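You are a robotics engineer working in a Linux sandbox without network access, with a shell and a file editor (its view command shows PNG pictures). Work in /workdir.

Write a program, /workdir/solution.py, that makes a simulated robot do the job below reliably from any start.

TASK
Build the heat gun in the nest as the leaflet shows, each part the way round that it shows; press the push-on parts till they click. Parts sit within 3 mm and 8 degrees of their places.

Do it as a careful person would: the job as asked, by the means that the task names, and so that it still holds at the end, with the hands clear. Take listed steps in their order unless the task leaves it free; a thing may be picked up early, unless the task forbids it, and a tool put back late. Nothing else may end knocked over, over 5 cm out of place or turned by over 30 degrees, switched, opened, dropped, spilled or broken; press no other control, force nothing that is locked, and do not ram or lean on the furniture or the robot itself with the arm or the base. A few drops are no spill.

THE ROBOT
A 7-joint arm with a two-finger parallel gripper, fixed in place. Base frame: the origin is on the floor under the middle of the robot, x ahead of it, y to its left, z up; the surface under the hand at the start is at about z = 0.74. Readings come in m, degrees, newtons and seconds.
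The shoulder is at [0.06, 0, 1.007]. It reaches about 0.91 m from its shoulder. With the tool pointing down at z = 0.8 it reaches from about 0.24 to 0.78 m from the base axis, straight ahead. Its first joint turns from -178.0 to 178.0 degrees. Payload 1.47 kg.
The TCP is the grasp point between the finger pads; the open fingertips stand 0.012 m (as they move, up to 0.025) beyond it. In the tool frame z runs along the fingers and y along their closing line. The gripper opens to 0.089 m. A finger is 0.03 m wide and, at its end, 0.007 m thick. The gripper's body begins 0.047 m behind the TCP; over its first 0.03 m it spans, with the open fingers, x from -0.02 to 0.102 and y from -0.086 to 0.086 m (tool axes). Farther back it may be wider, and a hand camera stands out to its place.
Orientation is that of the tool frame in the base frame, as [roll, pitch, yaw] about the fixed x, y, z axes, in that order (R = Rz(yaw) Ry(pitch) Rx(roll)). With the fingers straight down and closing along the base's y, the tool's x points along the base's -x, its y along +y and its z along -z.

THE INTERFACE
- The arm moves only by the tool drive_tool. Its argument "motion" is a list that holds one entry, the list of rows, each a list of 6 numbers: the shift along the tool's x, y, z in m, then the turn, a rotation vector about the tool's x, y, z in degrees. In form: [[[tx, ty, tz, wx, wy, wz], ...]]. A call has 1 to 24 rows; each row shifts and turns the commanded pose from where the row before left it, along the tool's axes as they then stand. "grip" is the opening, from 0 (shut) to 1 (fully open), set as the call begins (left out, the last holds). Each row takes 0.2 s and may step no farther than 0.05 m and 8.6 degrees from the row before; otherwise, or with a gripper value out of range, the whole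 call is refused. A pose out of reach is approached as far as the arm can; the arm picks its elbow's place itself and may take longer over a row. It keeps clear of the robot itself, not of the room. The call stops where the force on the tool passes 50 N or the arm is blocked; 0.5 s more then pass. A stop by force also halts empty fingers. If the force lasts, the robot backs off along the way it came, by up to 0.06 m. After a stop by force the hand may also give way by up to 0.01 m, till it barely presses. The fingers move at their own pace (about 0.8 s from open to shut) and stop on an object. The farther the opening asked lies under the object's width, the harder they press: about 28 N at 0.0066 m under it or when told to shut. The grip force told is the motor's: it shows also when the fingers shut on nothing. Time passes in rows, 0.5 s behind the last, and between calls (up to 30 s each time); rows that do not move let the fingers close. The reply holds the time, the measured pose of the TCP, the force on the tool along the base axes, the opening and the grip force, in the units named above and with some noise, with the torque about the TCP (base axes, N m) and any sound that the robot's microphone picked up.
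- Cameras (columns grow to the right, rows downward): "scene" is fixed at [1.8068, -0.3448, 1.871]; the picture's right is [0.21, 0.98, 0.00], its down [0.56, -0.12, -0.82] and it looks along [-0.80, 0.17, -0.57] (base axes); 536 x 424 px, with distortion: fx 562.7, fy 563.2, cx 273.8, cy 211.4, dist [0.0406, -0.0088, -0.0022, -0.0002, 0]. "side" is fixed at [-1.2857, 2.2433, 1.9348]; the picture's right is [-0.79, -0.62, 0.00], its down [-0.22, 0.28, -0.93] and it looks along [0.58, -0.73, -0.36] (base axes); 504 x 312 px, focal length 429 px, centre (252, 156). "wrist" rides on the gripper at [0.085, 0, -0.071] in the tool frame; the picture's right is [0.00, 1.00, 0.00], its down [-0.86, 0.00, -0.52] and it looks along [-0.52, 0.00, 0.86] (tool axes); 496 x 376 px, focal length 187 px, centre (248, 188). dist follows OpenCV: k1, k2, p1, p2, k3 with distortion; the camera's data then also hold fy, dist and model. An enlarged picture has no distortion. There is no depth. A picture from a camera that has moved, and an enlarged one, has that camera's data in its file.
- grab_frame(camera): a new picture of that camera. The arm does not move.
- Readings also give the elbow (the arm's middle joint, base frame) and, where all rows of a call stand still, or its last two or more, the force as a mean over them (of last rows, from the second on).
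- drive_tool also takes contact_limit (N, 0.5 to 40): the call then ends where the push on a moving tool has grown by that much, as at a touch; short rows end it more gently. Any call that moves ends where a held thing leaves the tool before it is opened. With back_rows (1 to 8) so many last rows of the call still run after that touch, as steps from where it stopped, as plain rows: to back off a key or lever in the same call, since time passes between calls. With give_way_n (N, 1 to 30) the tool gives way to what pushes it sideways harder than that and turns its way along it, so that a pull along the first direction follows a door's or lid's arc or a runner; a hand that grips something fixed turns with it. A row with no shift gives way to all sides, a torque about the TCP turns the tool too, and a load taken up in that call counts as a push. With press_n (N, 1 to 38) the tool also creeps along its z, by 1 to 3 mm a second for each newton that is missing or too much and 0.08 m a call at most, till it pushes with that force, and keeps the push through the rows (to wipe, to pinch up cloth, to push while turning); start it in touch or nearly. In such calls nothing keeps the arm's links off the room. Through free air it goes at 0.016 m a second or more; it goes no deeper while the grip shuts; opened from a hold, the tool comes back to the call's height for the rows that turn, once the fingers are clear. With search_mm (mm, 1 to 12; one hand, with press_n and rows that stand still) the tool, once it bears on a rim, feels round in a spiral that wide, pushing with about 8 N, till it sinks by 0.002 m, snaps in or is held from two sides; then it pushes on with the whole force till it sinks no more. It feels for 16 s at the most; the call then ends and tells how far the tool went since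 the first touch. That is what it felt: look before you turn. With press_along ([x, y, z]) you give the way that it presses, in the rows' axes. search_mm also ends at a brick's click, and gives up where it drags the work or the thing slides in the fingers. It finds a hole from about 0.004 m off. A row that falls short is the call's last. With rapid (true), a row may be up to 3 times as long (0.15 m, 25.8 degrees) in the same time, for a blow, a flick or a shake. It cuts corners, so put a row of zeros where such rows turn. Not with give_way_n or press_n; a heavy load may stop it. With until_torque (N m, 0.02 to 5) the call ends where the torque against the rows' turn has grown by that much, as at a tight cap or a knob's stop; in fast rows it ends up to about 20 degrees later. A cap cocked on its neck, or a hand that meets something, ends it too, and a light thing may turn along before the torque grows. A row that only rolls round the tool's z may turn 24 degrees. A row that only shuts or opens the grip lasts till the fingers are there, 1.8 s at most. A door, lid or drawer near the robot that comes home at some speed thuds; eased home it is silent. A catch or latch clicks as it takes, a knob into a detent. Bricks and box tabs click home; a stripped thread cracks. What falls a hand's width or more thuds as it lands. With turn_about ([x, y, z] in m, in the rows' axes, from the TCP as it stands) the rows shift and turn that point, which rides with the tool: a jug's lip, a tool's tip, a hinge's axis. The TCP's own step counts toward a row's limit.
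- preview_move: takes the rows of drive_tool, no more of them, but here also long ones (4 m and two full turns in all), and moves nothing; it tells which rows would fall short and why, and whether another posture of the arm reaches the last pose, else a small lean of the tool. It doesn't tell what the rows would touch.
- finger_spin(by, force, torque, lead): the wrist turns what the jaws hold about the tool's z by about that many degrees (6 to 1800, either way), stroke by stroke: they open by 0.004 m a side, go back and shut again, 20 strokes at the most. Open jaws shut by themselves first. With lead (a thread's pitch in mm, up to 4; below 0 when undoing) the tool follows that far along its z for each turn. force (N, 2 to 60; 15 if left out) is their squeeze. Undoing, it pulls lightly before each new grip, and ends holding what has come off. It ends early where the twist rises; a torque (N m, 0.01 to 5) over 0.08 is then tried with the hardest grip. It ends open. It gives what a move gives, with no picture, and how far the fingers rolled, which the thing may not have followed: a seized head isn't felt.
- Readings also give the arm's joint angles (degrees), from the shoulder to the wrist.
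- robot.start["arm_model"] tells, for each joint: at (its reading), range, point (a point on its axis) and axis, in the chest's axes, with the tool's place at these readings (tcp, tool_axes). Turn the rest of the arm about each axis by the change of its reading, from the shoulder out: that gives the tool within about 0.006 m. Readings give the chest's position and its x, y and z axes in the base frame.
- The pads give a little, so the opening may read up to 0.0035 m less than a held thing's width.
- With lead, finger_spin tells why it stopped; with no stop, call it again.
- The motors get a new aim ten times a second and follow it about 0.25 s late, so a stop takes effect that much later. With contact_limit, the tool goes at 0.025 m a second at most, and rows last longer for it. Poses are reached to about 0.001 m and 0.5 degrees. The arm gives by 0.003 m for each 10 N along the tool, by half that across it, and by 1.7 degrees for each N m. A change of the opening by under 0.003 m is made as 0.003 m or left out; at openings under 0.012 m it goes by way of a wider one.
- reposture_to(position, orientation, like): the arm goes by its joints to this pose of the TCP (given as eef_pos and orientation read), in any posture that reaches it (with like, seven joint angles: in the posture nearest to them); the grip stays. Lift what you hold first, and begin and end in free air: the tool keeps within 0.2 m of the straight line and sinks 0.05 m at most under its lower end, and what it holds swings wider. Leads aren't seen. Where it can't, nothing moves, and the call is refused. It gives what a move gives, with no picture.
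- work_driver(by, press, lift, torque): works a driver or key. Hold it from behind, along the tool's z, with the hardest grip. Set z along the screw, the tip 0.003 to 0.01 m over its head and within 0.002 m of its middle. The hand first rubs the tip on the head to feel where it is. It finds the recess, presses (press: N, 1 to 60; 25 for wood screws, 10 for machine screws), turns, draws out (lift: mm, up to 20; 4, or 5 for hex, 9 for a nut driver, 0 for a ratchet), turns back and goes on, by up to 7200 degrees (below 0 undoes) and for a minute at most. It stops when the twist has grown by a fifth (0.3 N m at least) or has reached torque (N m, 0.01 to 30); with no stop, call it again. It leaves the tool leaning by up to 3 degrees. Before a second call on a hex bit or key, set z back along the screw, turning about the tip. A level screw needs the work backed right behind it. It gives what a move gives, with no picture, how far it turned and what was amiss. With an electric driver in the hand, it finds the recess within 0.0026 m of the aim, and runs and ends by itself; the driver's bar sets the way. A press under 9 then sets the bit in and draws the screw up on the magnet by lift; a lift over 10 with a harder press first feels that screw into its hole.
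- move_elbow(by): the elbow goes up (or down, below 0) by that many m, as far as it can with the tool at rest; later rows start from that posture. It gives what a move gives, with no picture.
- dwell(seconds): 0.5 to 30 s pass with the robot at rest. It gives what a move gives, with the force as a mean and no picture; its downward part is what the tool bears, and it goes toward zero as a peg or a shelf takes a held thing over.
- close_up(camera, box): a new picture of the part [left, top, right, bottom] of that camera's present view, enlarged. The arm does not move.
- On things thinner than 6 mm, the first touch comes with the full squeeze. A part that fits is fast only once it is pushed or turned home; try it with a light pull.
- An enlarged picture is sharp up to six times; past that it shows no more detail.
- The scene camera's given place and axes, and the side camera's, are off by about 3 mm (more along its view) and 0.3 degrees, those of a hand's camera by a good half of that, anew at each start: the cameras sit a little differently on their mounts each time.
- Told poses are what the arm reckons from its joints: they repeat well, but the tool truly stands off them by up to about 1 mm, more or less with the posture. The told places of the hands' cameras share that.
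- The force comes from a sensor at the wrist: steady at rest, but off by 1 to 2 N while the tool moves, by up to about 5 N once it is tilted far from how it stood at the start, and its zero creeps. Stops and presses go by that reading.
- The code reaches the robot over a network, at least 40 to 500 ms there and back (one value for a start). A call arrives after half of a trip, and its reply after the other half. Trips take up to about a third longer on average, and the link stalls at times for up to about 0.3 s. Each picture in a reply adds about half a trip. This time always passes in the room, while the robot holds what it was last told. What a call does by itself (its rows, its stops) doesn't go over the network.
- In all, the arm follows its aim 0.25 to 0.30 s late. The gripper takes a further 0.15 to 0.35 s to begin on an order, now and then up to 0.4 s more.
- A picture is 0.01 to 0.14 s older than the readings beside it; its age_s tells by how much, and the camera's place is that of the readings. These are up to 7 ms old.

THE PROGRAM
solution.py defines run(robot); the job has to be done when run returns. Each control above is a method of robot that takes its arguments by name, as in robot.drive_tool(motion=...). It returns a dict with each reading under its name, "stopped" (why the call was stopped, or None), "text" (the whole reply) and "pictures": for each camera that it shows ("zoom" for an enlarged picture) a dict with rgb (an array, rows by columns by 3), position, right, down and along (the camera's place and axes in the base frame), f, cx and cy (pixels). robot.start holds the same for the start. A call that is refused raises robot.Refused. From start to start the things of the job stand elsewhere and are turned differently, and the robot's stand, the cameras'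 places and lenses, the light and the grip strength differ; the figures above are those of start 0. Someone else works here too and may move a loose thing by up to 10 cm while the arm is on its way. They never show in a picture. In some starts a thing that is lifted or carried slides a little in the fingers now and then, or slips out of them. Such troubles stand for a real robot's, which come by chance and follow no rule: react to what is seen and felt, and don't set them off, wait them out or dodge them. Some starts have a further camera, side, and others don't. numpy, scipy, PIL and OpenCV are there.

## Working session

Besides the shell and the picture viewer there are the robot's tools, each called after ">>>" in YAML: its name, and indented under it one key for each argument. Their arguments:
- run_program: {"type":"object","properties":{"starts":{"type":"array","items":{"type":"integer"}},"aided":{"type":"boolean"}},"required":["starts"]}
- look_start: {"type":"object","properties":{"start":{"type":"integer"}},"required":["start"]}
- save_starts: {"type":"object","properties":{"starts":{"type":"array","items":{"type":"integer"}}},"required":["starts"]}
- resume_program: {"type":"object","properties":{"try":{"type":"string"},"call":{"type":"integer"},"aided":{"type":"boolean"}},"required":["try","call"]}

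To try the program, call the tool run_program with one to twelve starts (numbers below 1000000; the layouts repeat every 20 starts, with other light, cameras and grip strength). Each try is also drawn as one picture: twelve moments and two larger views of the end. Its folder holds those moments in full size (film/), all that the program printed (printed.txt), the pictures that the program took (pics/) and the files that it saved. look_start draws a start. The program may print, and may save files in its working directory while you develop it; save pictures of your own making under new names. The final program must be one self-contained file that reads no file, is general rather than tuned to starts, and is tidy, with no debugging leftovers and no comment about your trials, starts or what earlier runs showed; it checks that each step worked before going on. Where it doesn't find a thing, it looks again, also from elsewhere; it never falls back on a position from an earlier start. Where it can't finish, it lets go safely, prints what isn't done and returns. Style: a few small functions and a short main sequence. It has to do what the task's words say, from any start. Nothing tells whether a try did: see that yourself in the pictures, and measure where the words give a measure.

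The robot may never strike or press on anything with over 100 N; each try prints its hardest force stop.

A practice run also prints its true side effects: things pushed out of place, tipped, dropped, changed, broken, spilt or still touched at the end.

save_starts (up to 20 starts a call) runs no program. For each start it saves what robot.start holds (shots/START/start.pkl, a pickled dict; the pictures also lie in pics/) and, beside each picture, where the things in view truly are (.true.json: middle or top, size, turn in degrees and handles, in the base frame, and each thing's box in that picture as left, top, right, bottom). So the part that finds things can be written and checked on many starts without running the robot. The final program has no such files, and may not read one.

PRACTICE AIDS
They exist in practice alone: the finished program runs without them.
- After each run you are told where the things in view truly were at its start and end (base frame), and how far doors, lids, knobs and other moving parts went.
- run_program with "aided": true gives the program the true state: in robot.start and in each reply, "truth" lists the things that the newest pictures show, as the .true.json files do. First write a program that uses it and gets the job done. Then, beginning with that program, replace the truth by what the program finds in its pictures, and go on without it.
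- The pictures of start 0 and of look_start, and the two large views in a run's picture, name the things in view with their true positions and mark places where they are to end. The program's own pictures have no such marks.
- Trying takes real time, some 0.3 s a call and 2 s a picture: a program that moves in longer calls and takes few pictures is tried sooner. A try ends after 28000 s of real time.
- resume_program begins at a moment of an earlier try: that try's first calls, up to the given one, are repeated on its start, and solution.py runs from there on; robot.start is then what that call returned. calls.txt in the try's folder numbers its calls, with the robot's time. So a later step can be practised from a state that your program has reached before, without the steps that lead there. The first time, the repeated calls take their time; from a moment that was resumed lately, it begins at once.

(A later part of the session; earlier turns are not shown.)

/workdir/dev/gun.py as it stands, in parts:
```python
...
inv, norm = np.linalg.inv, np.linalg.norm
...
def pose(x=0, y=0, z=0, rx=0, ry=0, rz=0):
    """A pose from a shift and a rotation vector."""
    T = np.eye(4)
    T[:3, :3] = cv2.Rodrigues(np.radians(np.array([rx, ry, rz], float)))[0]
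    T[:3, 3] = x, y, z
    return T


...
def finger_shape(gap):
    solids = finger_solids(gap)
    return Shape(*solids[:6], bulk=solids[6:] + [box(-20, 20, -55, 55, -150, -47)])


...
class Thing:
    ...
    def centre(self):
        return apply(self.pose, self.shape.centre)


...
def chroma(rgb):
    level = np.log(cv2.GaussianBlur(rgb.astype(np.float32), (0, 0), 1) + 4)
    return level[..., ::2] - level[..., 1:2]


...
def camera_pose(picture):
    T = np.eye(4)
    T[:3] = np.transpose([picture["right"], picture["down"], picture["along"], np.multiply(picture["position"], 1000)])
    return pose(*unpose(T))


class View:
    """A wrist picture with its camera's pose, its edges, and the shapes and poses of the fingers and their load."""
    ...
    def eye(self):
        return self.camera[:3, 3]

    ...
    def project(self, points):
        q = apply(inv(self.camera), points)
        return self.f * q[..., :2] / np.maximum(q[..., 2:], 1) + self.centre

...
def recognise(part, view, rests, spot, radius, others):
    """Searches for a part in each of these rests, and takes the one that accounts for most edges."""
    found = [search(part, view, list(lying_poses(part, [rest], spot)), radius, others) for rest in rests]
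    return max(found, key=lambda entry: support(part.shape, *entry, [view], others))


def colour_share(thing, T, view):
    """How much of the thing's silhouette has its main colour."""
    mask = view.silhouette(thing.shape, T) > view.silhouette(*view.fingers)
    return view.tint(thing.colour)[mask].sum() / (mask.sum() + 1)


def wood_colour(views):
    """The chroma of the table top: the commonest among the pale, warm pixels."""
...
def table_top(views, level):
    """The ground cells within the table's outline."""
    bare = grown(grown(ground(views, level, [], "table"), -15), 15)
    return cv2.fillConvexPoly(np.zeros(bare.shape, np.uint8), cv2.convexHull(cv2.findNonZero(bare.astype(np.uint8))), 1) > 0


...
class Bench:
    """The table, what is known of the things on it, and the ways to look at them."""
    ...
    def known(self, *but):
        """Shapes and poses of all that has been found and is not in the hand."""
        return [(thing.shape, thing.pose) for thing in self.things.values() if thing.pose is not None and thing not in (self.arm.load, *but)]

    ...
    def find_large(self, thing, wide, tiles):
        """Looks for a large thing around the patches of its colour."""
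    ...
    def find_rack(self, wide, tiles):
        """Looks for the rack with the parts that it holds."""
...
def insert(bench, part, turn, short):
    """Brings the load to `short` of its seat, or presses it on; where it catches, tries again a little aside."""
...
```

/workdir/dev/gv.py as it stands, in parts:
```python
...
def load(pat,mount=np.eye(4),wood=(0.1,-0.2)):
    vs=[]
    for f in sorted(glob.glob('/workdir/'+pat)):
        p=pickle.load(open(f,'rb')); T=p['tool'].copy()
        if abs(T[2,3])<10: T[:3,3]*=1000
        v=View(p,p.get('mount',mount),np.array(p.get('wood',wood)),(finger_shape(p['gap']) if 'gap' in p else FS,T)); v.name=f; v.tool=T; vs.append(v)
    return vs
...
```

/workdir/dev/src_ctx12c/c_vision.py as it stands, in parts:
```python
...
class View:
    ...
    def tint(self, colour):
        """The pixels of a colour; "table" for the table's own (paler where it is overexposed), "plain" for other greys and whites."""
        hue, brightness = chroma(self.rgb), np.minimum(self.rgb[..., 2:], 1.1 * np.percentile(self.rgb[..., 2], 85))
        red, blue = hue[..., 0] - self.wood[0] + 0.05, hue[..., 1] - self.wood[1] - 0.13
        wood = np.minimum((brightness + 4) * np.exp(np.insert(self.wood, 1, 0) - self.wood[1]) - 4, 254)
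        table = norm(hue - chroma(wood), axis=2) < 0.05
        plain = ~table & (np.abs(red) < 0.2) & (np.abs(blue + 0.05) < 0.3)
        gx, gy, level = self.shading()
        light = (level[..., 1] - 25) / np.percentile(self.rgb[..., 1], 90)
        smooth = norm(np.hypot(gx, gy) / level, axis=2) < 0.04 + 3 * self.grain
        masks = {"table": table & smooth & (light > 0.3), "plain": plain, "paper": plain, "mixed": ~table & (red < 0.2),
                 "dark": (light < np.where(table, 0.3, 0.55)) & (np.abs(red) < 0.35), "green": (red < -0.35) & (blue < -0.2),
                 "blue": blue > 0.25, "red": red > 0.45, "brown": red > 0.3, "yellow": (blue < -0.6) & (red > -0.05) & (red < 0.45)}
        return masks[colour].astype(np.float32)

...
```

View /workdir/v/a.png

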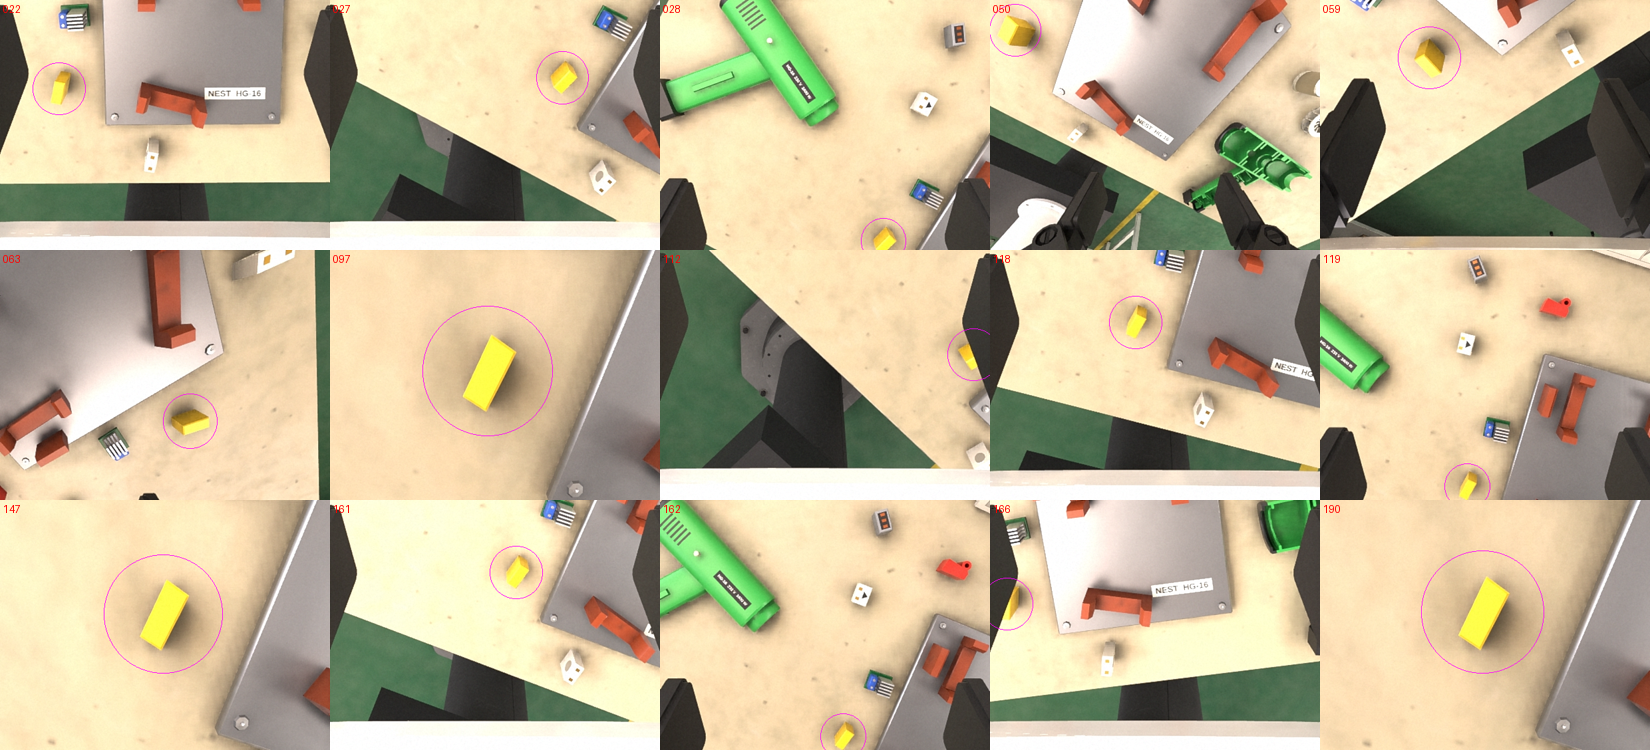

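```bash
cd /workdir; sed -n '/^def chroma/,/^class /p' src/c_vision.py | head -8; sed -n '/^def recognise/,/^def /p' src/c_vision.py | head -32; grep -n "tint(" src/*.py | cut -c1-170; cat > dev/t44.py <<'EOF'
"""colour of the capacitor's top against the table's, over many runs"""
import sys; sys.path.insert(0,'/workdir/dev')
import mk, glob, json, numpy as np, types
from gun import *
from PIL import Image
for run in sorted(glob.glob('/workdir/runs/0[56][0-9]_start*'))[-52:]:
    fs=sorted(glob.glob(run+'/pics/0[0-9][0-9]_zoom.png'))
    if len(fs)<40: continue
    ims=[np.array(Image.open(f).convert('RGB')) for f in fs]
    wood=wood_colour([types.SimpleNamespace(rgb=im) for i,im in enumerate(ims[:28]) if i%4])
    best=None
    for im in ims[44:]:
        h=chroma(im); red,blue=h[...,0]-wood[0]+.05,h[...,1]-wood[1]-.13
        m=(blue<-.45)&(red>-.25)&(red<.3)&(im[...,1]>90); m[:130]=m[250:]=0; m[:,:190]=m[:,310:]=0
        if best is None or m.sum()>best[0]: best=(m.sum(),np.percentile(red[m],[5,50]) if m.any() else 0,np.percentile(blue[m],[50,95]) if m.any() else 0,np.median(im[m],0) if m.any() else 0)
    if best[0]>1500 and (best[1][0]<0.0 or best[2][0]>-.8): print(run[-12:],'wood',wood.round(2),'red5/50',best[1].round(2),'blue50/95',best[2].round(2),best[3])
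EOF
python dev/t44.py
```

```text
def chroma(rgb):
    level = np.log(cv2.GaussianBlur(rgb.astype(np.float32), (0, 0), 1) + 4)
    return level[..., ::2] - level[..., 1:2]


def sample(image, uv, mode=cv2.INTER_LINEAR):
    """The image's values at a 2-D array of pixel positions."""
    return cv2.remap(image, uv.astype(np.float32), None, mode)
def recognise(part, view, rests, spot, radius, others):
    """Searches for a part in each of these rests, and takes the one that accounts for most edges."""
    found = [search(part, view, list(lying_poses(part, [rest], spot)), radius, others) for rest in rests]
    return max(found, key=lambda entry: support(part.shape, *entry, [view], others))


def colour_share(thing, T, view):
src/c_vision.py:58:    def tint(self, colour):
src/c_vision.py:115:        table = cv2.GaussianBlur(cv2.medianBlur(self.tint("table"), 5), (0, 0), 1.5)
src/c_vision.py:228:    maps, tint, to_pixels = view.edge_maps(blur), view.tint(thing.colour), view.projection
src/c_vision.py:303:    return view.tint(thing.colour)[mask].sum() / (mask.sum() + 1)
src/c_vision.py:328:        shown = (cv2.dilate(hidden, np.ones((rim, rim))) == 0) * (view.tint(colour) if colour else np.float32(1))Traceback (most recent call last):
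  File "/workdir/dev/t44.py", line 16, in <module>
    if best[0]>1500 and (best[1][0]<0.0 or best[2][0]>-.8): print(run[-12:],'wood',wood.round(2),'red5/50',best[1].round(2),'blue50/95',best[2].round(2),best[3])
       ~~~~^^^
TypeError: 'NoneType' object is not subscriptable
```

```bash
cd /workdir; sed -i 's/    if best\[0\]>1500/    if best and best[0]>1500/; s/ims\[44:\]/ims[40:]/; s#/pics/0\[0-9\]\[0-9\]_zoom.png.))#/pics/[01][0-9][0-9]_zoom.png'"'"'))[:64]#' dev/t44.py; python dev/t44.py; sed -n 222,256p src/c_vision.py; sed -n 299,305p src/c_vision.py
```

```text
058_start107 wood [ 0.1  -0.25] red5/50 [-0.    0.06] blue50/95 [-1.06 -0.64] [244. 218.  65.]
063_start138 wood [ 0.1  -0.19] red5/50 [-0.    0.01] blue50/95 [-0.82 -0.63] [255. 241.  98.]
063_start147 wood [ 0.12 -0.21] red5/50 [-0.07 -0.07] blue50/95 [-1.14 -0.69] [255. 254.  72.]
        p, normal = view.seen(thing.shape, T, most=250)
        p, normal = p[::len(p) // 70 + 1], normal[::len(p) // 70 + 1]
        bins = np.round(np.arctan2(normal[:, 1], normal[:, 0]) * 8 / np.pi).astype(int) % 8
        edges, colour = sum(values(maps[k], p[bins == k]) for k in set(bins)), values(tint, apply(T, inner)) / len(inner)
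        return edges / (len(p) + 5) * np.minimum(1, 0.3 + 2.5 * colour) * (colour > 0.03)

    maps, tint, to_pixels = view.edge_maps(blur), view.tint(thing.colour), view.projection
    inner = np.concatenate([0.6 * s.mean(0) + 0.4 * s[::len(s) // 4] for s in thing.shape.solids])
    inner = inner[::len(inner) // 30 + 1]
    return merits


def best_shifts(merits, poses, shifts, count):
    """So many of the poses that suit best, each at its best shift, with their merits."""
    ranked = [(row.max(), pose(*shifts[row.argmax()]) @ T) for T in poses for row in [merits(T, shifts)]]
    return [entry for entry in sorted(ranked, key=lambda entry: -entry[0])[:count] if entry[0] > 0]


def search(thing, view, poses, radius, others=()):
    """The best fit of a thing in a view, from any of these poses shifted by up to `radius`. Gives the pose and a score."""
    shape, pitch = thing.shape, max(1.5, min(7, thing.shape.radius / 20), radius / 40)
    merits = matcher(thing, view, 0.5 * pitch * view.f / norm(view.eye - poses[0][:3, 3]))
    fits = [fit(shape, T, [view], FLAT, 0.8 * pitch, others) for _, T in best_shifts(merits, poses, disc_grid(radius, pitch), 5)]
    for T, _ in sorted(fits, key=lambda found: found[1])[-1:]:
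        fits.append(fit(shape, about(apply(T, shape.middle), pose(rz=180)) @ T, [view], FLAT, 0.8 * pitch, others))
    fits = [(T, score) for T, score in fits if colour_share(thing, T, view) > LEAST_SHARE[thing.colour]]
    return max(fits, key=lambda found: found[1], default=(None, 0))


def tumbled_poses(part, spot):
    """The part with its centre at a spot, turned every way that looks different; a housing half only leans."""
    step, ups = min(18, 1000 / part.shape.radius), [rest[2, :3] for rest in part.rests]
    for polar in np.arange(0, 30 if part.large else 91 if len(part.alike) > part.turns else 181, step):
        count = 1 + int(360 / step * np.sin(np.radians(polar)) / part.turns)
        ups += [(pose(rz=360 * i / count / part.turns) @ pose(ry=polar))[:3, 2] for i in range(count)]

def colour_share(thing, T, view):
    """How much of the thing's silhouette has its main colour."""
    mask = view.silhouette(thing.shape, T) > view.silhouette(*view.fingers)
    return view.tint(thing.colour)[mask].sum() / (mask.sum() + 1)
```

```bash
cd /workdir; cp -r src dev/src_ctx12d; sed -i 's/"yellow": (blue < -0.6) \& (red > -0.05) \& (red < 0.45)/"yellow": (blue < -0.5) \& (red > -0.25) \& (red < 0.45)/' src/c_vision.py; grep -n '"yellow"' src/c_vision.py | cut -c1-200; grep -n "^LEAST_SHARE" src/*.py; sed -n '/^def match(/,/^def /p' src/c_vision.py | head -12; cat > dev/t45.py <<'EOF'
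"""replay of a recorded survey at other exposures: RUN gain..."""
import sys; sys.path.insert(0,'/workdir/dev')
import glob, json, types, numpy as np
from gun import *
from PIL import Image
run='/workdir/runs/'+sys.argv[1]
TRUE={'motor':(600,-212),'cutout':(340,17),'switch':(697,182),'board':(506,104),'capacitor':(424,121),'inlet':(605,172),'trigger':(680,76),'fan wheel':(583,-289),'nozzle':(682,-278),'grip pad':(325,-468),'knob':(547,-434)}
CAM=pose(85,0,-71)@np.array([[0,-.857,-.515,0],[1,0,0,0],[0,-.515,.857,0],[0,0,0,1]])
for gain in map(float,sys.argv[2:]):
    views=[]
    for f in sorted(glob.glob(run+'/pics/*_zoom.json'))[:62]:
        p=json.load(open(f)); p['rgb']=np.clip(np.array(Image.open(f[:-4]+'png').convert('RGB'))*gain,0,255).astype(np.uint8)
        views.append(View(p,pose(),None,(finger_shape(88.8),camera_pose(p)@inv(CAM))))
    wide=views[:28:4]; tiles=[v for i,v in enumerate(views[:28]) if i%4]; wood=wood_colour(tiles)
    for v in views: v.wood=wood
    b=Bench(types.SimpleNamespace(load=None,shoulder=np.array([60,0,1007.]))); b.top=table_top(tiles,740)
    for t in b.leaflet,b.nest,b.things['lower half'],b.things['upper half']: b.find_large(t,wide,tiles)
    b.find_rack(wide,tiles)
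    out=f'{sys.argv[1]} x{gain} wood {wood.round(2)} top {b.top.sum()} large '+' '.join('-' if t.pose is None else '%d,%d'%tuple(t.centre[:2]) for t in (b.leaflet,b.nest,b.things['lower half'],b.things['upper half'],b.rack))+'\n  '
    spots=[s for s,_ in b.spots(tiles)]; eager=[s for s,_ in b.spots(tiles,True)]
    for n,xy in TRUE.items():
        s=np.r_[xy,740.]; v=min(views[44:],key=lambda v:norm(v.project(s)-[248,188])/v.f+norm(v.eye[:2]-s[:2])/300); p=b.things[n]
        T,sc=recognise(p,v,p.rests[:1],s,25,b.known())
        seen=''.join('y' if any(norm(q-s)<30 for q in g) else 'N' for g in (spots,eager))
        out+=f'{n} {seen} '+('NONE; ' if T is None else f'{sc:.2f}/{colour_share(p,T,v):.2f}; ')
    print(out,flush=True)
EOF
python -c "import sys; sys.path.insert(0,'dev'); import mk, gun"; (timeout 550 python dev/t45.py 063_start147 1 1.1 > /tmp/a.txt 2>&1 & timeout 550 python dev/t45.py 063_start147 1.2 > /tmp/b.txt 2>&1 & timeout 550 python dev/t45.py 063_start127 0.5 1.45 > /tmp/c.txt 2>&1; wait); cat /tmp/a.txt /tmp/b.txt /tmp/c.txt
```

```text
7:LEAST_SHARE = {"plain": 0.15, "paper": 0.35, "dark": 0.4, "green": 0.3, "blue": 0.05, "mixed": 0.2, "red": 0.4, "brown": 0.04, "yellow": 0.4}
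70:                 "blue": blue > 0.25, "red": red > 0.45, "brown": red > 0.3, "yellow": (blue < -0.5) & (red > -0.25) & (red < 0.45)}
src/c_vision.py:7:LEAST_SHARE = {"plain": 0.15, "paper": 0.35, "dark": 0.4, "green": 0.3, "blue": 0.05, "mixed": 0.2, "red": 0.4, "brown": 0.04, "yellow": 0.4}
def match(view, shape, T, others):
    """How much of the shape's edges the view bears out."""
    weights = edge_equations(view, shape, T, 0.2, others, T)[2]
    return weights.sum() / (len(weights) + 5)


def calibrate(shape, T, views, finger_views):
063_start147 x1.0 wood [ 0.12 -0.21] top 185726 large 877,-129 501,-30 435,-266 544,378 647,-479
  motor yy 0.64/0.84; cutout yy 0.53/0.88; switch yy 0.74/0.83; board yy 0.69/1.00; capacitor yy 0.64/0.99; inlet yy 0.55/0.91; trigger yy 0.71/0.97; fan wheel yy 0.81/0.93; nozzle yy 0.57/0.71; grip pad yy 0.76/0.96; knob yy 0.60/0.95; 
063_start147 x1.1 wood [ 0.13 -0.21] top 187822 large 877,-129 501,-30 435,-266 544,378 647,-479
  motor yy 0.64/0.84; cutout yy 0.52/0.87; switch yy 0.74/0.83; board yy 0.70/0.83; capacitor yy 0.64/0.99; inlet yy 0.54/0.89; trigger yy 0.71/0.97; fan wheel yy 0.79/0.93; nozzle yy 0.57/0.69; grip pad yy 0.76/0.96; knob yy NONE; 
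063_start147 x1.2 wood [ 0.13 -0.21] top 217729 large - 501,-30 435,-266 544,378 647,-479
  motor yy 0.64/0.84; cutout yy NONE; switch yy 0.72/0.57; board yy 0.70/0.79; capacitor yy 0.65/0.99; inlet yy NONE; trigger yy 0.71/0.96; fan wheel yy 0.77/0.29; nozzle yy 0.58/0.51; grip pad yy 0.76/0.96; knob yy NONE; 
063_start127 x0.5 wood [ 0.01 -0.15] top 185739 large 878,-130 501,-29 435,-264 545,379 647,-479
  motor yy 0.63/0.84; cutout yy 0.71/0.87; switch yy 0.64/0.83; board yy 0.65/1.00; capacitor yy 0.62/1.00; inlet yy 0.75/0.91; trigger yy 0.71/0.98; fan wheel yy 0.81/0.92; nozzle yy 0.57/0.71; grip pad yy 0.63/0.99; knob yy 0.70/0.99; 
063_start127 x1.45 wood [ 0.01 -0.15] top 187415 large 878,-130 501,-29 435,-264 545,379 647,-479
  motor yy 0.63/0.84; cutout Ny 0.54/0.86; switch yy 0.65/0.83; board yy 0.65/1.00; capacitor yy 0.71/0.99; inlet yy 0.55/0.91; trigger yy 0.72/0.99; fan wheel yy 0.77/0.91; nozzle yy 0.58/0.70; grip pad yy 0.64/0.98; knob yy 0.69/0.87; 
```

```bash
cd /workdir; python - <<'EOF'
def sub(p,old,new):
    s=open(p).read(); assert s.count(old)==1,old
    open(p,'w').write(s.replace(old,new))
c='src/c_vision.py'
sub(c,'''        plain = ~table & (np.abs(red) < 0.2) & (np.abs(blue + 0.05) < 0.3)
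''','''        plain = (~table | (self.rgb.min(2) > 248)) & (np.abs(red) < 0.2) & (np.abs(blue + 0.05) < 0.3)
''')
sub(c,'''"red": red > 0.45, "brown": red > 0.3, "yellow": (blue < -0.5) & (red > -0.25) & (red < 0.45)}''',
'''"red": red > np.where(self.rgb[..., 0] > 248, 0.2, 0.45), "brown": red > 0.3,
                 "yellow": (blue < -0.5) & (red > -0.25) & (red < 0.45)}''')
EOF
python -c "import sys; sys.path.insert(0,'dev'); import mk, gun"; (timeout 550 python dev/t45.py 063_start147 1 1.1 > /tmp/a.txt 2>&1 & timeout 550 python dev/t45.py 063_start147 1.2 > /tmp/b.txt 2>&1 & timeout 550 python dev/t45.py 063_start127 0.5 1 > /tmp/c.txt 2>&1; wait); cat /tmp/a.txt /tmp/b.txt /tmp/c.txt
```

```text
063_start147 x1.0 wood [ 0.12 -0.21] top 185726 large 877,-129 501,-30 435,-266 544,378 647,-479
  motor yy 0.64/0.84; cutout yy 0.53/0.88; switch yy 0.74/0.83; board yy 0.69/1.00; capacitor yy 0.64/0.99; inlet yy 0.55/0.91; trigger yy 0.71/0.98; fan wheel yy 0.81/0.93; nozzle yy 0.57/0.71; grip pad yy 0.76/0.96; knob yy 0.60/0.96; 
063_start147 x1.1 wood [ 0.13 -0.21] top 187822 large 877,-129 501,-30 435,-266 544,378 647,-479
  motor yy 0.64/0.84; cutout yy 0.52/0.88; switch yy 0.74/0.83; board yy 0.70/0.83; capacitor yy 0.64/0.99; inlet yy 0.54/0.91; trigger yy 0.71/0.99; fan wheel yy 0.79/0.93; nozzle yy 0.57/0.69; grip pad yy 0.76/0.96; knob yy 0.61/0.98; 
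063_start147 x1.2 wood [ 0.13 -0.21] top 217729 large - 501,-30 435,-266 544,378 647,-479
  motor yy 0.64/0.84; cutout yy 0.51/0.88; switch yy 0.72/0.79; board yy 0.70/0.79; capacitor yy 0.65/0.99; inlet yy 0.53/0.90; trigger yy 0.71/0.99; fan wheel yy 0.77/0.88; nozzle yy 0.58/0.68; grip pad yy 0.76/0.96; knob yy 0.60/0.99; 
063_start127 x0.5 wood [ 0.01 -0.15] top 185739 large 878,-130 501,-29 435,-264 545,379 647,-479
  motor yy 0.63/0.84; cutout yy 0.71/0.87; switch yy 0.64/0.83; board yy 0.65/1.00; capacitor yy 0.62/1.00; inlet yy 0.75/0.91; trigger yy 0.71/0.98; fan wheel yy 0.81/0.92; nozzle yy 0.57/0.71; grip pad yy 0.63/0.99; knob yy 0.70/0.99; 
063_start127 x1.0 wood [ 0.01 -0.15] top 185686 large 878,-130 501,-29 435,-264 545,379 647,-479
  motor yy 0.63/0.84; cutout yy 0.72/0.87; switch yy 0.64/0.83; board yy 0.65/1.00; capacitor yy 0.62/1.00; inlet yy 0.75/0.91; trigger yy 0.72/0.99; fan wheel yy 0.81/0.91; nozzle yy 0.58/0.71; grip pad yy 0.64/0.99; knob yy 0.71/0.99; 
```

```bash
cd /workdir; cat src/*.py > solution.py; python -m py_compile solution.py && cp solution.py dev/final_064.py; diff dev/final_063.py solution.py
```

```text
442c442
<         plain = ~table & (np.abs(red) < 0.2) & (np.abs(blue + 0.05) < 0.3)
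---
>         plain = (~table | (self.rgb.min(2) > 248)) & (np.abs(red) < 0.2) & (np.abs(blue + 0.05) < 0.3)
448c448,449
<                  "blue": blue > 0.25, "red": red > 0.45, "brown": red > 0.3, "yellow": (blue < -0.6) & (red > -0.05) & (red < 0.45)}
---
>                  "blue": blue > 0.25, "red": red > np.where(self.rgb[..., 0] > 248, 0.2, 0.45), "brown": red > 0.3,
>                  "yellow": (blue < -0.5) & (red > -0.25) & (red < 0.45)}
```

>>> run_program:
  starts: [147,141,143,144,145,146,152,153]

```text
start 147: the program ran to its end; ended at 1528 s after 748 calls; force stops 0; side effects: none; picture: runs/064_start147/film.png
truly, at the start (base frame, m): lower housing half middle [0.415, -0.279, 0.758], turned -86.0 degrees; air grille middle [0.624, -0.487, 0.774], turned -8.0 degrees; vane ring middle [0.617, -0.53, 0.774], turned -11.0 degrees; heater cartridge middle [0.692, -0.481, 0.772], turned -15.0 degrees; fan motor middle [0.6, -0.212, 0.767], turned -28.0 degrees; ceramic cutout middle [0.34, 0.017, 0.754], turned -11.0 degrees; trigger switch middle [0.697, 0.182, 0.754], turned -53.0 degrees; speed board middle [0.506, 0.104, 0.754], turned -177.0 degrees; block capacitor middle [0.424, 0.121, 0.754], turned -12.0 degrees; mains inlet middle [0.605, 0.172, 0.755], turned 1.0 degrees; trigger middle [0.68, 0.076, 0.751], turned 169.0 degrees; fan wheel middle [0.583, -0.289, 0.748], turned -73.0 degrees; upper housing half middle [0.505, 0.387, 0.759], turned -115.0 degrees; heat shield middle [0.635, -0.421, 0.778], turned -99.0 degrees; spot nozzle middle [0.682, -0.278, 0.755], turned 95.0 degrees; grip pad middle [0.325, -0.468, 0.745], turned 47.0 degrees
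truly, at the end (base frame, m): lower housing half middle [0.494, -0.045, 0.783], turned -90.0 degrees; air grille middle [0.565, 0.042, 0.793], turned -179.0 degrees; trigger middle [0.493, -0.046, 0.793], turned -102.0 degrees; upper housing half middle [0.494, -0.045, 0.813], turned -90.0 degrees; heat shield middle [0.564, -0.147, 0.793], turned 78.0 degrees; spot nozzle middle [0.564, -0.201, 0.792], turned -1.0 degrees; grip pad middle [0.477, -0.023, 0.819], turned 90.0 degrees; heat knob middle [0.565, -0.026, 0.83], turned -24.0 degrees; leaflet middle [0.851, -0.131, 0.873], turned -92.0 degrees

start 141: the program ran to its end; ended at 1931 s after 774 calls; force stops 0; side effects: none; picture: runs/064_start141/film.png
truly, at the start (base frame, m): lower housing half middle [0.343, -0.052, 0.758], turned 2.0 degrees; air grille middle [0.502, -0.233, 0.774], turned -3.0 degrees; vane ring middle [0.498, -0.277, 0.774], turned -6.0 degrees; heater cartridge middle [0.569, -0.222, 0.772], turned -10.0 degrees; fan motor middle [0.517, -0.395, 0.767], turned -123.0 degrees; ceramic cutout middle [0.292, 0.25, 0.754], turned -164.0 degrees; trigger switch middle [0.402, 0.446, 0.754], turned 118.0 degrees; speed board middle [0.368, 0.319, 0.754], turned -145.0 degrees; block capacitor middle [0.317, 0.549, 0.754], turned -23.0 degrees; mains inlet middle [0.553, 0.042, 0.755], turned -36.0 degrees; trigger middle [0.663, 0.333, 0.751], turned 5.0 degrees; fan wheel middle [0.702, -0.223, 0.748], turned -158.0 degrees; upper housing half middle [0.614, 0.534, 0.759], turned -1.0 degrees; heat shield middle [0.507, -0.166, 0.778], turned -94.0 degrees; spot nozzle middle [0.54, -0.074, 0.755], turned -149.0 degrees; grip pad middle [0.366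, -0.376, 0.745], turned -153.0 degrees
truly, at the end (base frame, m): lower housing half middle [0.445, 0.154, 0.783], turned -90.0 degrees; trigger middle [0.444, 0.153, 0.793], turned -103.0 degrees; upper housing half middle [0.445, 0.154, 0.813], turned -90.0 degrees; heat shield middle [0.516, 0.052, 0.793], turned 49.0 degrees; spot nozzle middle [0.516, -0.001, 0.792], turned 0.0 degrees; grip pad middle [0.428, 0.176, 0.819], turned -90.0 degrees; heat knob middle [0.516, 0.174, 0.83], turned 9.0 degrees; leaflet middle [0.822, 0.16, 0.873], turned -91.0 degrees; parts rest middle [0.531, -0.221, 0.751], turned -95.0 degrees

start 143: the program ran to its end; ended at 4570 s after 1447 calls; force stops 0; side effects: none; picture: runs/064_start143/film.png
truly, at the start (base frame, m): lower housing half middle [0.38, -0.175, 0.758], turned -96.0 degrees; air grille middle [0.595, -0.38, 0.774], turned 8.0 degrees; vane ring middle [0.6, -0.424, 0.774], turned 5.0 degrees; heater cartridge middle [0.659, -0.356, 0.772], turned 1.0 degrees; fan motor middle [0.543, -0.118, 0.767], turned -39.0 degrees; ceramic cutout middle [0.377, 0.445, 0.754], turned -146.0 degrees; trigger switch middle [0.439, 0.53, 0.754], turned -33.0 degrees; speed board middle [0.384, 0.389, 0.754], turned -167.0 degrees; block capacitor middle [0.281, 0.085, 0.754], turned 23.0 degrees; mains inlet middle [0.619, 0.163, 0.755], turned 0.0 degrees; trigger middle [0.3, 0.341, 0.751], turned -59.0 degrees; fan wheel middle [0.474, -0.403, 0.748], turned -13.0 degrees; upper housing half middle [0.552, 0.329, 0.759], turned -91.0 degrees; heat shield middle [0.588, -0.314, 0.778], turned -83.0 degrees; spot nozzle middle [0.338, -0.465, 0.755], turned -47.0 degrees; grip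 pad middle [0.321, -0.351, 0.745], turned 50.0 degrees
truly, at the end (base frame, m): lower housing half middle [0.445, 0.055, 0.783], turned -90.0 degrees; air grille middle [0.515, 0.143, 0.793], turned -38.0 degrees; vane ring middle [0.514, 0.052, 0.793], turned 0.0 degrees; heater cartridge middle [0.515, -0.027, 0.794], turned 8.0 degrees; fan motor middle [0.515, 0.086, 0.793], turned -180.0 degrees; ceramic cutout middle [0.473, 0.065, 0.792], turned 75.0 degrees; trigger switch middle [0.45, 0.079, 0.792], turned 75.0 degrees; speed board middle [0.413, 0.081, 0.792], turned -105.0 degrees; block capacitor middle [0.384, 0.088, 0.792], turned 75.0 degrees; mains inlet middle [0.363, 0.094, 0.793], turned -105.0 degrees; trigger middle [0.443, 0.054, 0.793], turned -104.0 degrees; fan wheel middle [0.515, 0.11, 0.793], turned 0.0 degrees; upper housing half middle [0.445, 0.055, 0.813], turned -90.0 degrees; heat shield middle [0.515, -0.048, 0.793], turned 59.0 degrees; spot nozzle middle [0.515, -0.1, 0.792], turned 0.0 degrees; grip pad middle [0.427, 0.077, 0.819], turned 90.0 degrees
Mishap with the switch: the switch can't be taken up.
Mishap with the switch: the grip missed.
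Mishap with the switch: the grip missed.
Mishap with the switch: the grip missed.

start 144: the program ran to its end; ended at 1724 s after 828 calls; force stops 0; side effects: none; picture: runs/064_start144/film.png
truly, at the start (base frame, m): lower housing half middle [0.386, -0.117, 0.758], turned -82.0 degrees; air grille middle [0.586, -0.314, 0.774], turned -16.0 degrees; vane ring middle [0.573, -0.356, 0.774], turned -19.0 degrees; heater cartridge middle [0.654, -0.318, 0.772], turned -23.0 degrees; fan motor middle [0.557, -0.164, 0.767], turned 13.0 degrees; ceramic cutout middle [0.608, 0.223, 0.754], turned -21.0 degrees; trigger switch middle [0.419, 0.266, 0.754], turned -111.0 degrees; speed board middle [0.369, 0.393, 0.754], turned 36.0 degrees; block capacitor middle [0.304, 0.382, 0.754], turned 77.0 degrees; mains inlet middle [0.671, 0.065, 0.755], turned 12.0 degrees; trigger middle [0.272, 0.079, 0.751], turned -138.0 degrees; fan wheel middle [0.562, -0.091, 0.748], turned 94.0 degrees; upper housing half middle [0.528, 0.417, 0.759], turned 171.0 degrees; heat shield middle [0.606, -0.25, 0.778], turned -107.0 degrees; spot nozzle middle [0.484, -0.436, 0.755], turned 1.0 degrees; grip pad middle [0.366, -0.292, 0.745], turned -57.0 degrees
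truly, at the end (base frame, m): lower housing half middle [0.444, 0.104, 0.783], turned -90.0 degrees; vane ring middle [0.515, 0.1, 0.793], turned 180.0 degrees; fan motor middle [0.514, 0.136, 0.794], turned 180.0 degrees; ceramic cutout middle [0.473, 0.114, 0.792], turned -105.0 degrees; trigger switch middle [0.45, 0.128, 0.792], turned -105.0 degrees; speed board middle [0.412, 0.129, 0.792], turned -105.0 degrees; block capacitor middle [0.384, 0.137, 0.792], turned 75.0 degrees; mains inlet middle [0.363, 0.144, 0.793], turned -105.0 degrees; trigger middle [0.442, 0.104, 0.793], turned -107.0 degrees; fan wheel middle [0.514, 0.16, 0.794], turned 180.0 degrees; upper housing half middle [0.444, 0.104, 0.813], turned -90.0 degrees; heat shield middle [0.515, 0.002, 0.793], turned 122.0 degrees; spot nozzle middle [0.515, -0.051, 0.792], turned 0.0 degrees; grip pad middle [0.427, 0.126, 0.819], turned -90.0 degrees; heat knob middle [0.515, 0.123, 0.83], turned -40.0 degrees; leaflet middle [0.82, 0.115, 0.873], turned -89.0 degrees
Mishap with the fan wheel: the wheel does not go on.
Mishap with the fan wheel: the lower half is not where it was.

start 145: the program ran to its end; ended at 1473 s after 725 calls; force stops 0; side effects: none; picture: runs/064_start145/film.png
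truly, at the start (base frame, m): lower housing half middle [0.456, 0.225, 0.758], turned -45.0 degrees; air grille middle [0.699, 0.168, 0.774], turned 45.0 degrees; vane ring middle [0.729, 0.136, 0.774], turned 42.0 degrees; heater cartridge middle [0.735, 0.225, 0.772], turned 38.0 degrees; fan motor middle [0.58, 0.45, 0.767], turned 173.0 degrees; ceramic cutout middle [0.209, 0.571, 0.754], turned 36.0 degrees; trigger switch middle [0.113, 0.462, 0.754], turned 113.0 degrees; speed board middle [0.193, 0.489, 0.754], turned -73.0 degrees; block capacitor middle [0.276, 0.551, 0.754], turned -47.0 degrees; mains inlet middle [0.256, 0.279, 0.755], turned 103.0 degrees; trigger middle [0.153, 0.381, 0.751], turned 156.0 degrees; fan wheel middle [0.841, 0.124, 0.748], turned -6.0 degrees; upper housing half middle [0.126, 0.684, 0.759], turned -54.0 degrees; heat shield middle [0.653, 0.217, 0.778], turned -46.0 degrees; spot nozzle middle [0.767, 0.404, 0.755], turned 145.0 degrees; grip pad middle [0.565, -0.014, 0.745], turned 82.0 degrees
truly, at the end (base frame, m): lower housing half middle [0.347, 0.424, 0.783], turned -45.0 degrees; air grille middle [0.334, 0.535, 0.793], turned 46.0 degrees; vane ring middle [0.399, 0.471, 0.793], turned -136.0 degrees; heater cartridge middle [0.454, 0.416, 0.794], turned 53.0 degrees; fan motor middle [0.374, 0.496, 0.793], turned -135.0 degrees; ceramic cutout middle [0.36, 0.451, 0.792], turned -60.0 degrees; trigger switch middle [0.334, 0.445, 0.792], turned 120.0 degrees; speed board middle [0.306, 0.42, 0.792], turned -60.0 degrees; block capacitor middle [0.28, 0.405, 0.792], turned -60.0 degrees; mains inlet middle [0.261, 0.394, 0.793], turned -59.0 degrees; trigger middle [0.346, 0.422, 0.793], turned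 -59.0 degrees; fan wheel middle [0.357, 0.513, 0.793], turned -135.0 degrees; upper housing half middle [0.347, 0.424, 0.813], turned -45.0 degrees; heat shield middle [0.469, 0.401, 0.793], turned 99.0 degrees; spot nozzle middle [0.506, 0.363, 0.792], turned 45.0 degrees; grip pad middle [0.318, 0.427, 0.819], turned 135.0 degrees
Mishap with the grip pad: the grip pad has left the fingers.

start 146: the program ran to its end; ended at 1578 s after 718 calls; force stops 0; side effects: none; picture: runs/064_start146/film.png
truly, at the start (base frame, m): lower housing half middle [0.432, -0.264, 0.758], turned -90.0 degrees; air grille middle [0.602, -0.417, 0.774], turned -7.0 degrees; vane ring middle [0.595, -0.46, 0.774], turned -11.0 degrees; heater cartridge middle [0.67, -0.411, 0.772], turned -14.0 degrees; fan motor middle [0.385, -0.399, 0.767], turned 14.0 degrees; ceramic cutout middle [0.332, 0.237, 0.754], turned 76.0 degrees; trigger switch middle [0.489, 0.13, 0.754], turned 32.0 degrees; speed board middle [0.456, 0.19, 0.754], turned 149.0 degrees; block capacitor middle [0.529, 0.113, 0.754], turned 104.0 degrees; mains inlet middle [0.662, 0.035, 0.755], turned -26.0 degrees; trigger middle [0.482, 0.47, 0.751], turned -4.0 degrees; fan wheel middle [0.645, -0.569, 0.748], turned 159.0 degrees; upper housing half middle [0.661, 0.314, 0.759], turned -43.0 degrees; heat shield middle [0.613, -0.351, 0.778], turned -98.0 degrees; spot nozzle middle [0.469, -0.603, 0.755], turned -140.0 degrees; grip pad middle [0.478, -0.442, 0.745], turned -91.0 degrees
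truly, at the end (base frame, m): lower housing half middle [0.495, -0.046, 0.783], turned -90.0 degrees; air grille middle [0.567, 0.042, 0.793], turned 180.0 degrees; vane ring middle [0.566, -0.049, 0.793], turned 180.0 degrees; heater cartridge middle [0.565, -0.128, 0.794], turned 172.0 degrees; fan motor middle [0.566, -0.014, 0.793], turned 0.0 degrees; ceramic cutout middle [0.523, -0.036, 0.792], turned 75.0 degrees; trigger switch middle [0.5, -0.022, 0.792], turned -105.0 degrees; speed board middle [0.463, -0.02, 0.792], turned -105.0 degrees; block capacitor middle [0.435, -0.012, 0.792], turned 75.0 degrees; mains inlet middle [0.413, -0.006, 0.793], turned -105.0 degrees; trigger middle [0.493, -0.046, 0.793], turned -103.0 degrees; fan wheel middle [0.566, 0.01, 0.793], turned 180.0 degrees; upper housing half middle [0.495, -0.046, 0.813], turned -90.0 degrees; heat shield middle [0.565, -0.148, 0.793], turned 134.0 degrees; spot nozzle middle [0.565, -0.201, 0.792], turned 0.0 degrees; grip pad middle [0.477, -0.024, 0.819], turned -90.0 degrees
Mishap with the vane ring: the vane ring has left the fingers.

start 152: the program ran to its end; ended at 1938 s after 929 calls; force stops 0; side effects: none; picture: runs/064_start152/film.png
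truly, at the start (base frame, m): lower housing half middle [0.431, -0.129, 0.758], turned -89.0 degrees; air grille middle [0.621, -0.321, 0.774], turned 8.0 degrees; vane ring middle [0.627, -0.365, 0.774], turned 5.0 degrees; heater cartridge middle [0.685, -0.296, 0.772], turned 2.0 degrees; fan motor middle [0.568, -0.152, 0.767], turned -168.0 degrees; ceramic cutout middle [0.413, 0.466, 0.754], turned -40.0 degrees; trigger switch middle [0.363, 0.288, 0.754], turned -97.0 degrees; speed board middle [0.445, 0.562, 0.754], turned 115.0 degrees; block capacitor middle [0.334, 0.109, 0.754], turned -58.0 degrees; mains inlet middle [0.721, 0.216, 0.755], turned 154.0 degrees; trigger middle [0.403, 0.39, 0.751], turned -44.0 degrees; fan wheel middle [0.668, -0.458, 0.748], turned 92.0 degrees; upper housing half middle [0.622, 0.484, 0.759], turned 171.0 degrees; heat shield middle [0.613, -0.254, 0.778], turned -83.0 degrees; spot nozzle middle [0.667, -0.131, 0.755], turned 120.0 degrees; grip pad middle [0.464, -0.407, 0.745], turned 73.0 degrees
truly, at the end (base frame, m): lower housing half middle [0.494, 0.105, 0.783], turned -90.0 degrees; air grille middle [0.565, 0.193, 0.793], turned -178.0 degrees; heater cartridge middle [0.564, 0.023, 0.794], turned 7.0 degrees; trigger middle [0.492, 0.104, 0.793], turned -102.0 degrees; fan wheel middle [0.564, 0.161, 0.793], turned 180.0 degrees; upper housing half middle [0.494, 0.105, 0.813], turned -90.0 degrees; heat shield middle [0.564, 0.003, 0.793], turned 146.0 degrees; spot nozzle middle [0.564, -0.05, 0.792], turned -1.0 degrees; grip pad middle [0.476, 0.127, 0.819], turned 90.0 degrees; heat knob middle [0.564, 0.124, 0.83], turned 47.0 degrees; leaflet middle [0.859, 0.059, 0.873], turned -90.0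 degrees
Mishap with the lower half: the lower half has left the fingers.
Mishap with the fan wheel: the wheel does not go on.
Mishap with the fan wheel: the lower half is not where it was.
Mishap with the upper half: the upper half is not where it was.
Mishap with the upper half: the upper half has left the fingers.

start 153: the program ran to its end; ended at 2190 s after 887 calls; force stops 0; side effects: none; picture: runs/064_start153/film.png
truly, at the start (base frame, m): lower housing half middle [0.441, -0.157, 0.758], turned -86.0 degrees; air grille middle [0.658, -0.349, 0.774], turned -4.0 degrees; vane ring middle [0.654, -0.392, 0.774], turned -7.0 degrees; heater cartridge middle [0.725, -0.338, 0.772], turned -11.0 degrees; fan motor middle [0.415, -0.45, 0.767], turned 169.0 degrees; ceramic cutout middle [0.369, 0.243, 0.754], turned -55.0 degrees; trigger switch middle [0.48, 0.225, 0.754], turned -125.0 degrees; speed board middle [0.509, 0.287, 0.754], turned -75.0 degrees; mains inlet middle [0.438, 0.476, 0.755], turned -36.0 degrees; trigger middle [0.316, 0.142, 0.751], turned -66.0 degrees; fan wheel middle [0.519, -0.329, 0.748], turned 0.0 degrees; upper housing half middle [0.687, 0.431, 0.759], turned 83.0 degrees; heat shield middle [0.664, -0.282, 0.778], turned -95.0 degrees; spot nozzle middle [0.655, -0.149, 0.755], turned 120.0 degrees; grip pad middle [0.422, -0.311, 0.745], turned 3.0 degrees; heat knob middle [0.333, 0.008, 0.747], turned 170.0 degrees
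truly, at the end (base frame, m): lower housing half middle [0.495, 0.054, 0.783], turned -90.0 degrees; air grille middle [0.566, 0.142, 0.793], turned -179.0 degrees; vane ring middle [0.565, 0.05, 0.793], turned 180.0 degrees; heater cartridge middle [0.565, -0.028, 0.794], turned 174.0 degrees; fan motor middle [0.566, 0.086, 0.793], turned 180.0 degrees; ceramic cutout middle [0.524, 0.064, 0.792], turned -105.0 degrees; trigger switch middle [0.501, 0.078, 0.792], turned -105.0 degrees; speed board middle [0.463, 0.08, 0.792], turned -105.0 degrees; mains inlet middle [0.413, 0.093, 0.793], turned -105.0 degrees; trigger middle [0.493, 0.053, 0.793], turned -104.0 degrees; fan wheel middle [0.566, 0.11, 0.793], turned 180.0 degrees; upper housing half middle [0.495, 0.054, 0.813], turned -90.0 degrees; heat shield middle [0.565, -0.048, 0.793], turned 82.0 degrees; spot nozzle middle [0.565, -0.101, 0.793], turned 0.0 degrees; grip pad middle [0.478, 0.076, 0.819], turned 90.0 degrees; heat knob middle [0.566, 0.073, 0.83], turned -174.0 degrees
Mishap with the lower half: the lower half has left the fingers.
Mishap with the motor: the motor does not go in.
Mishap with the fan wheel: the fan wheel is not where it was.
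```

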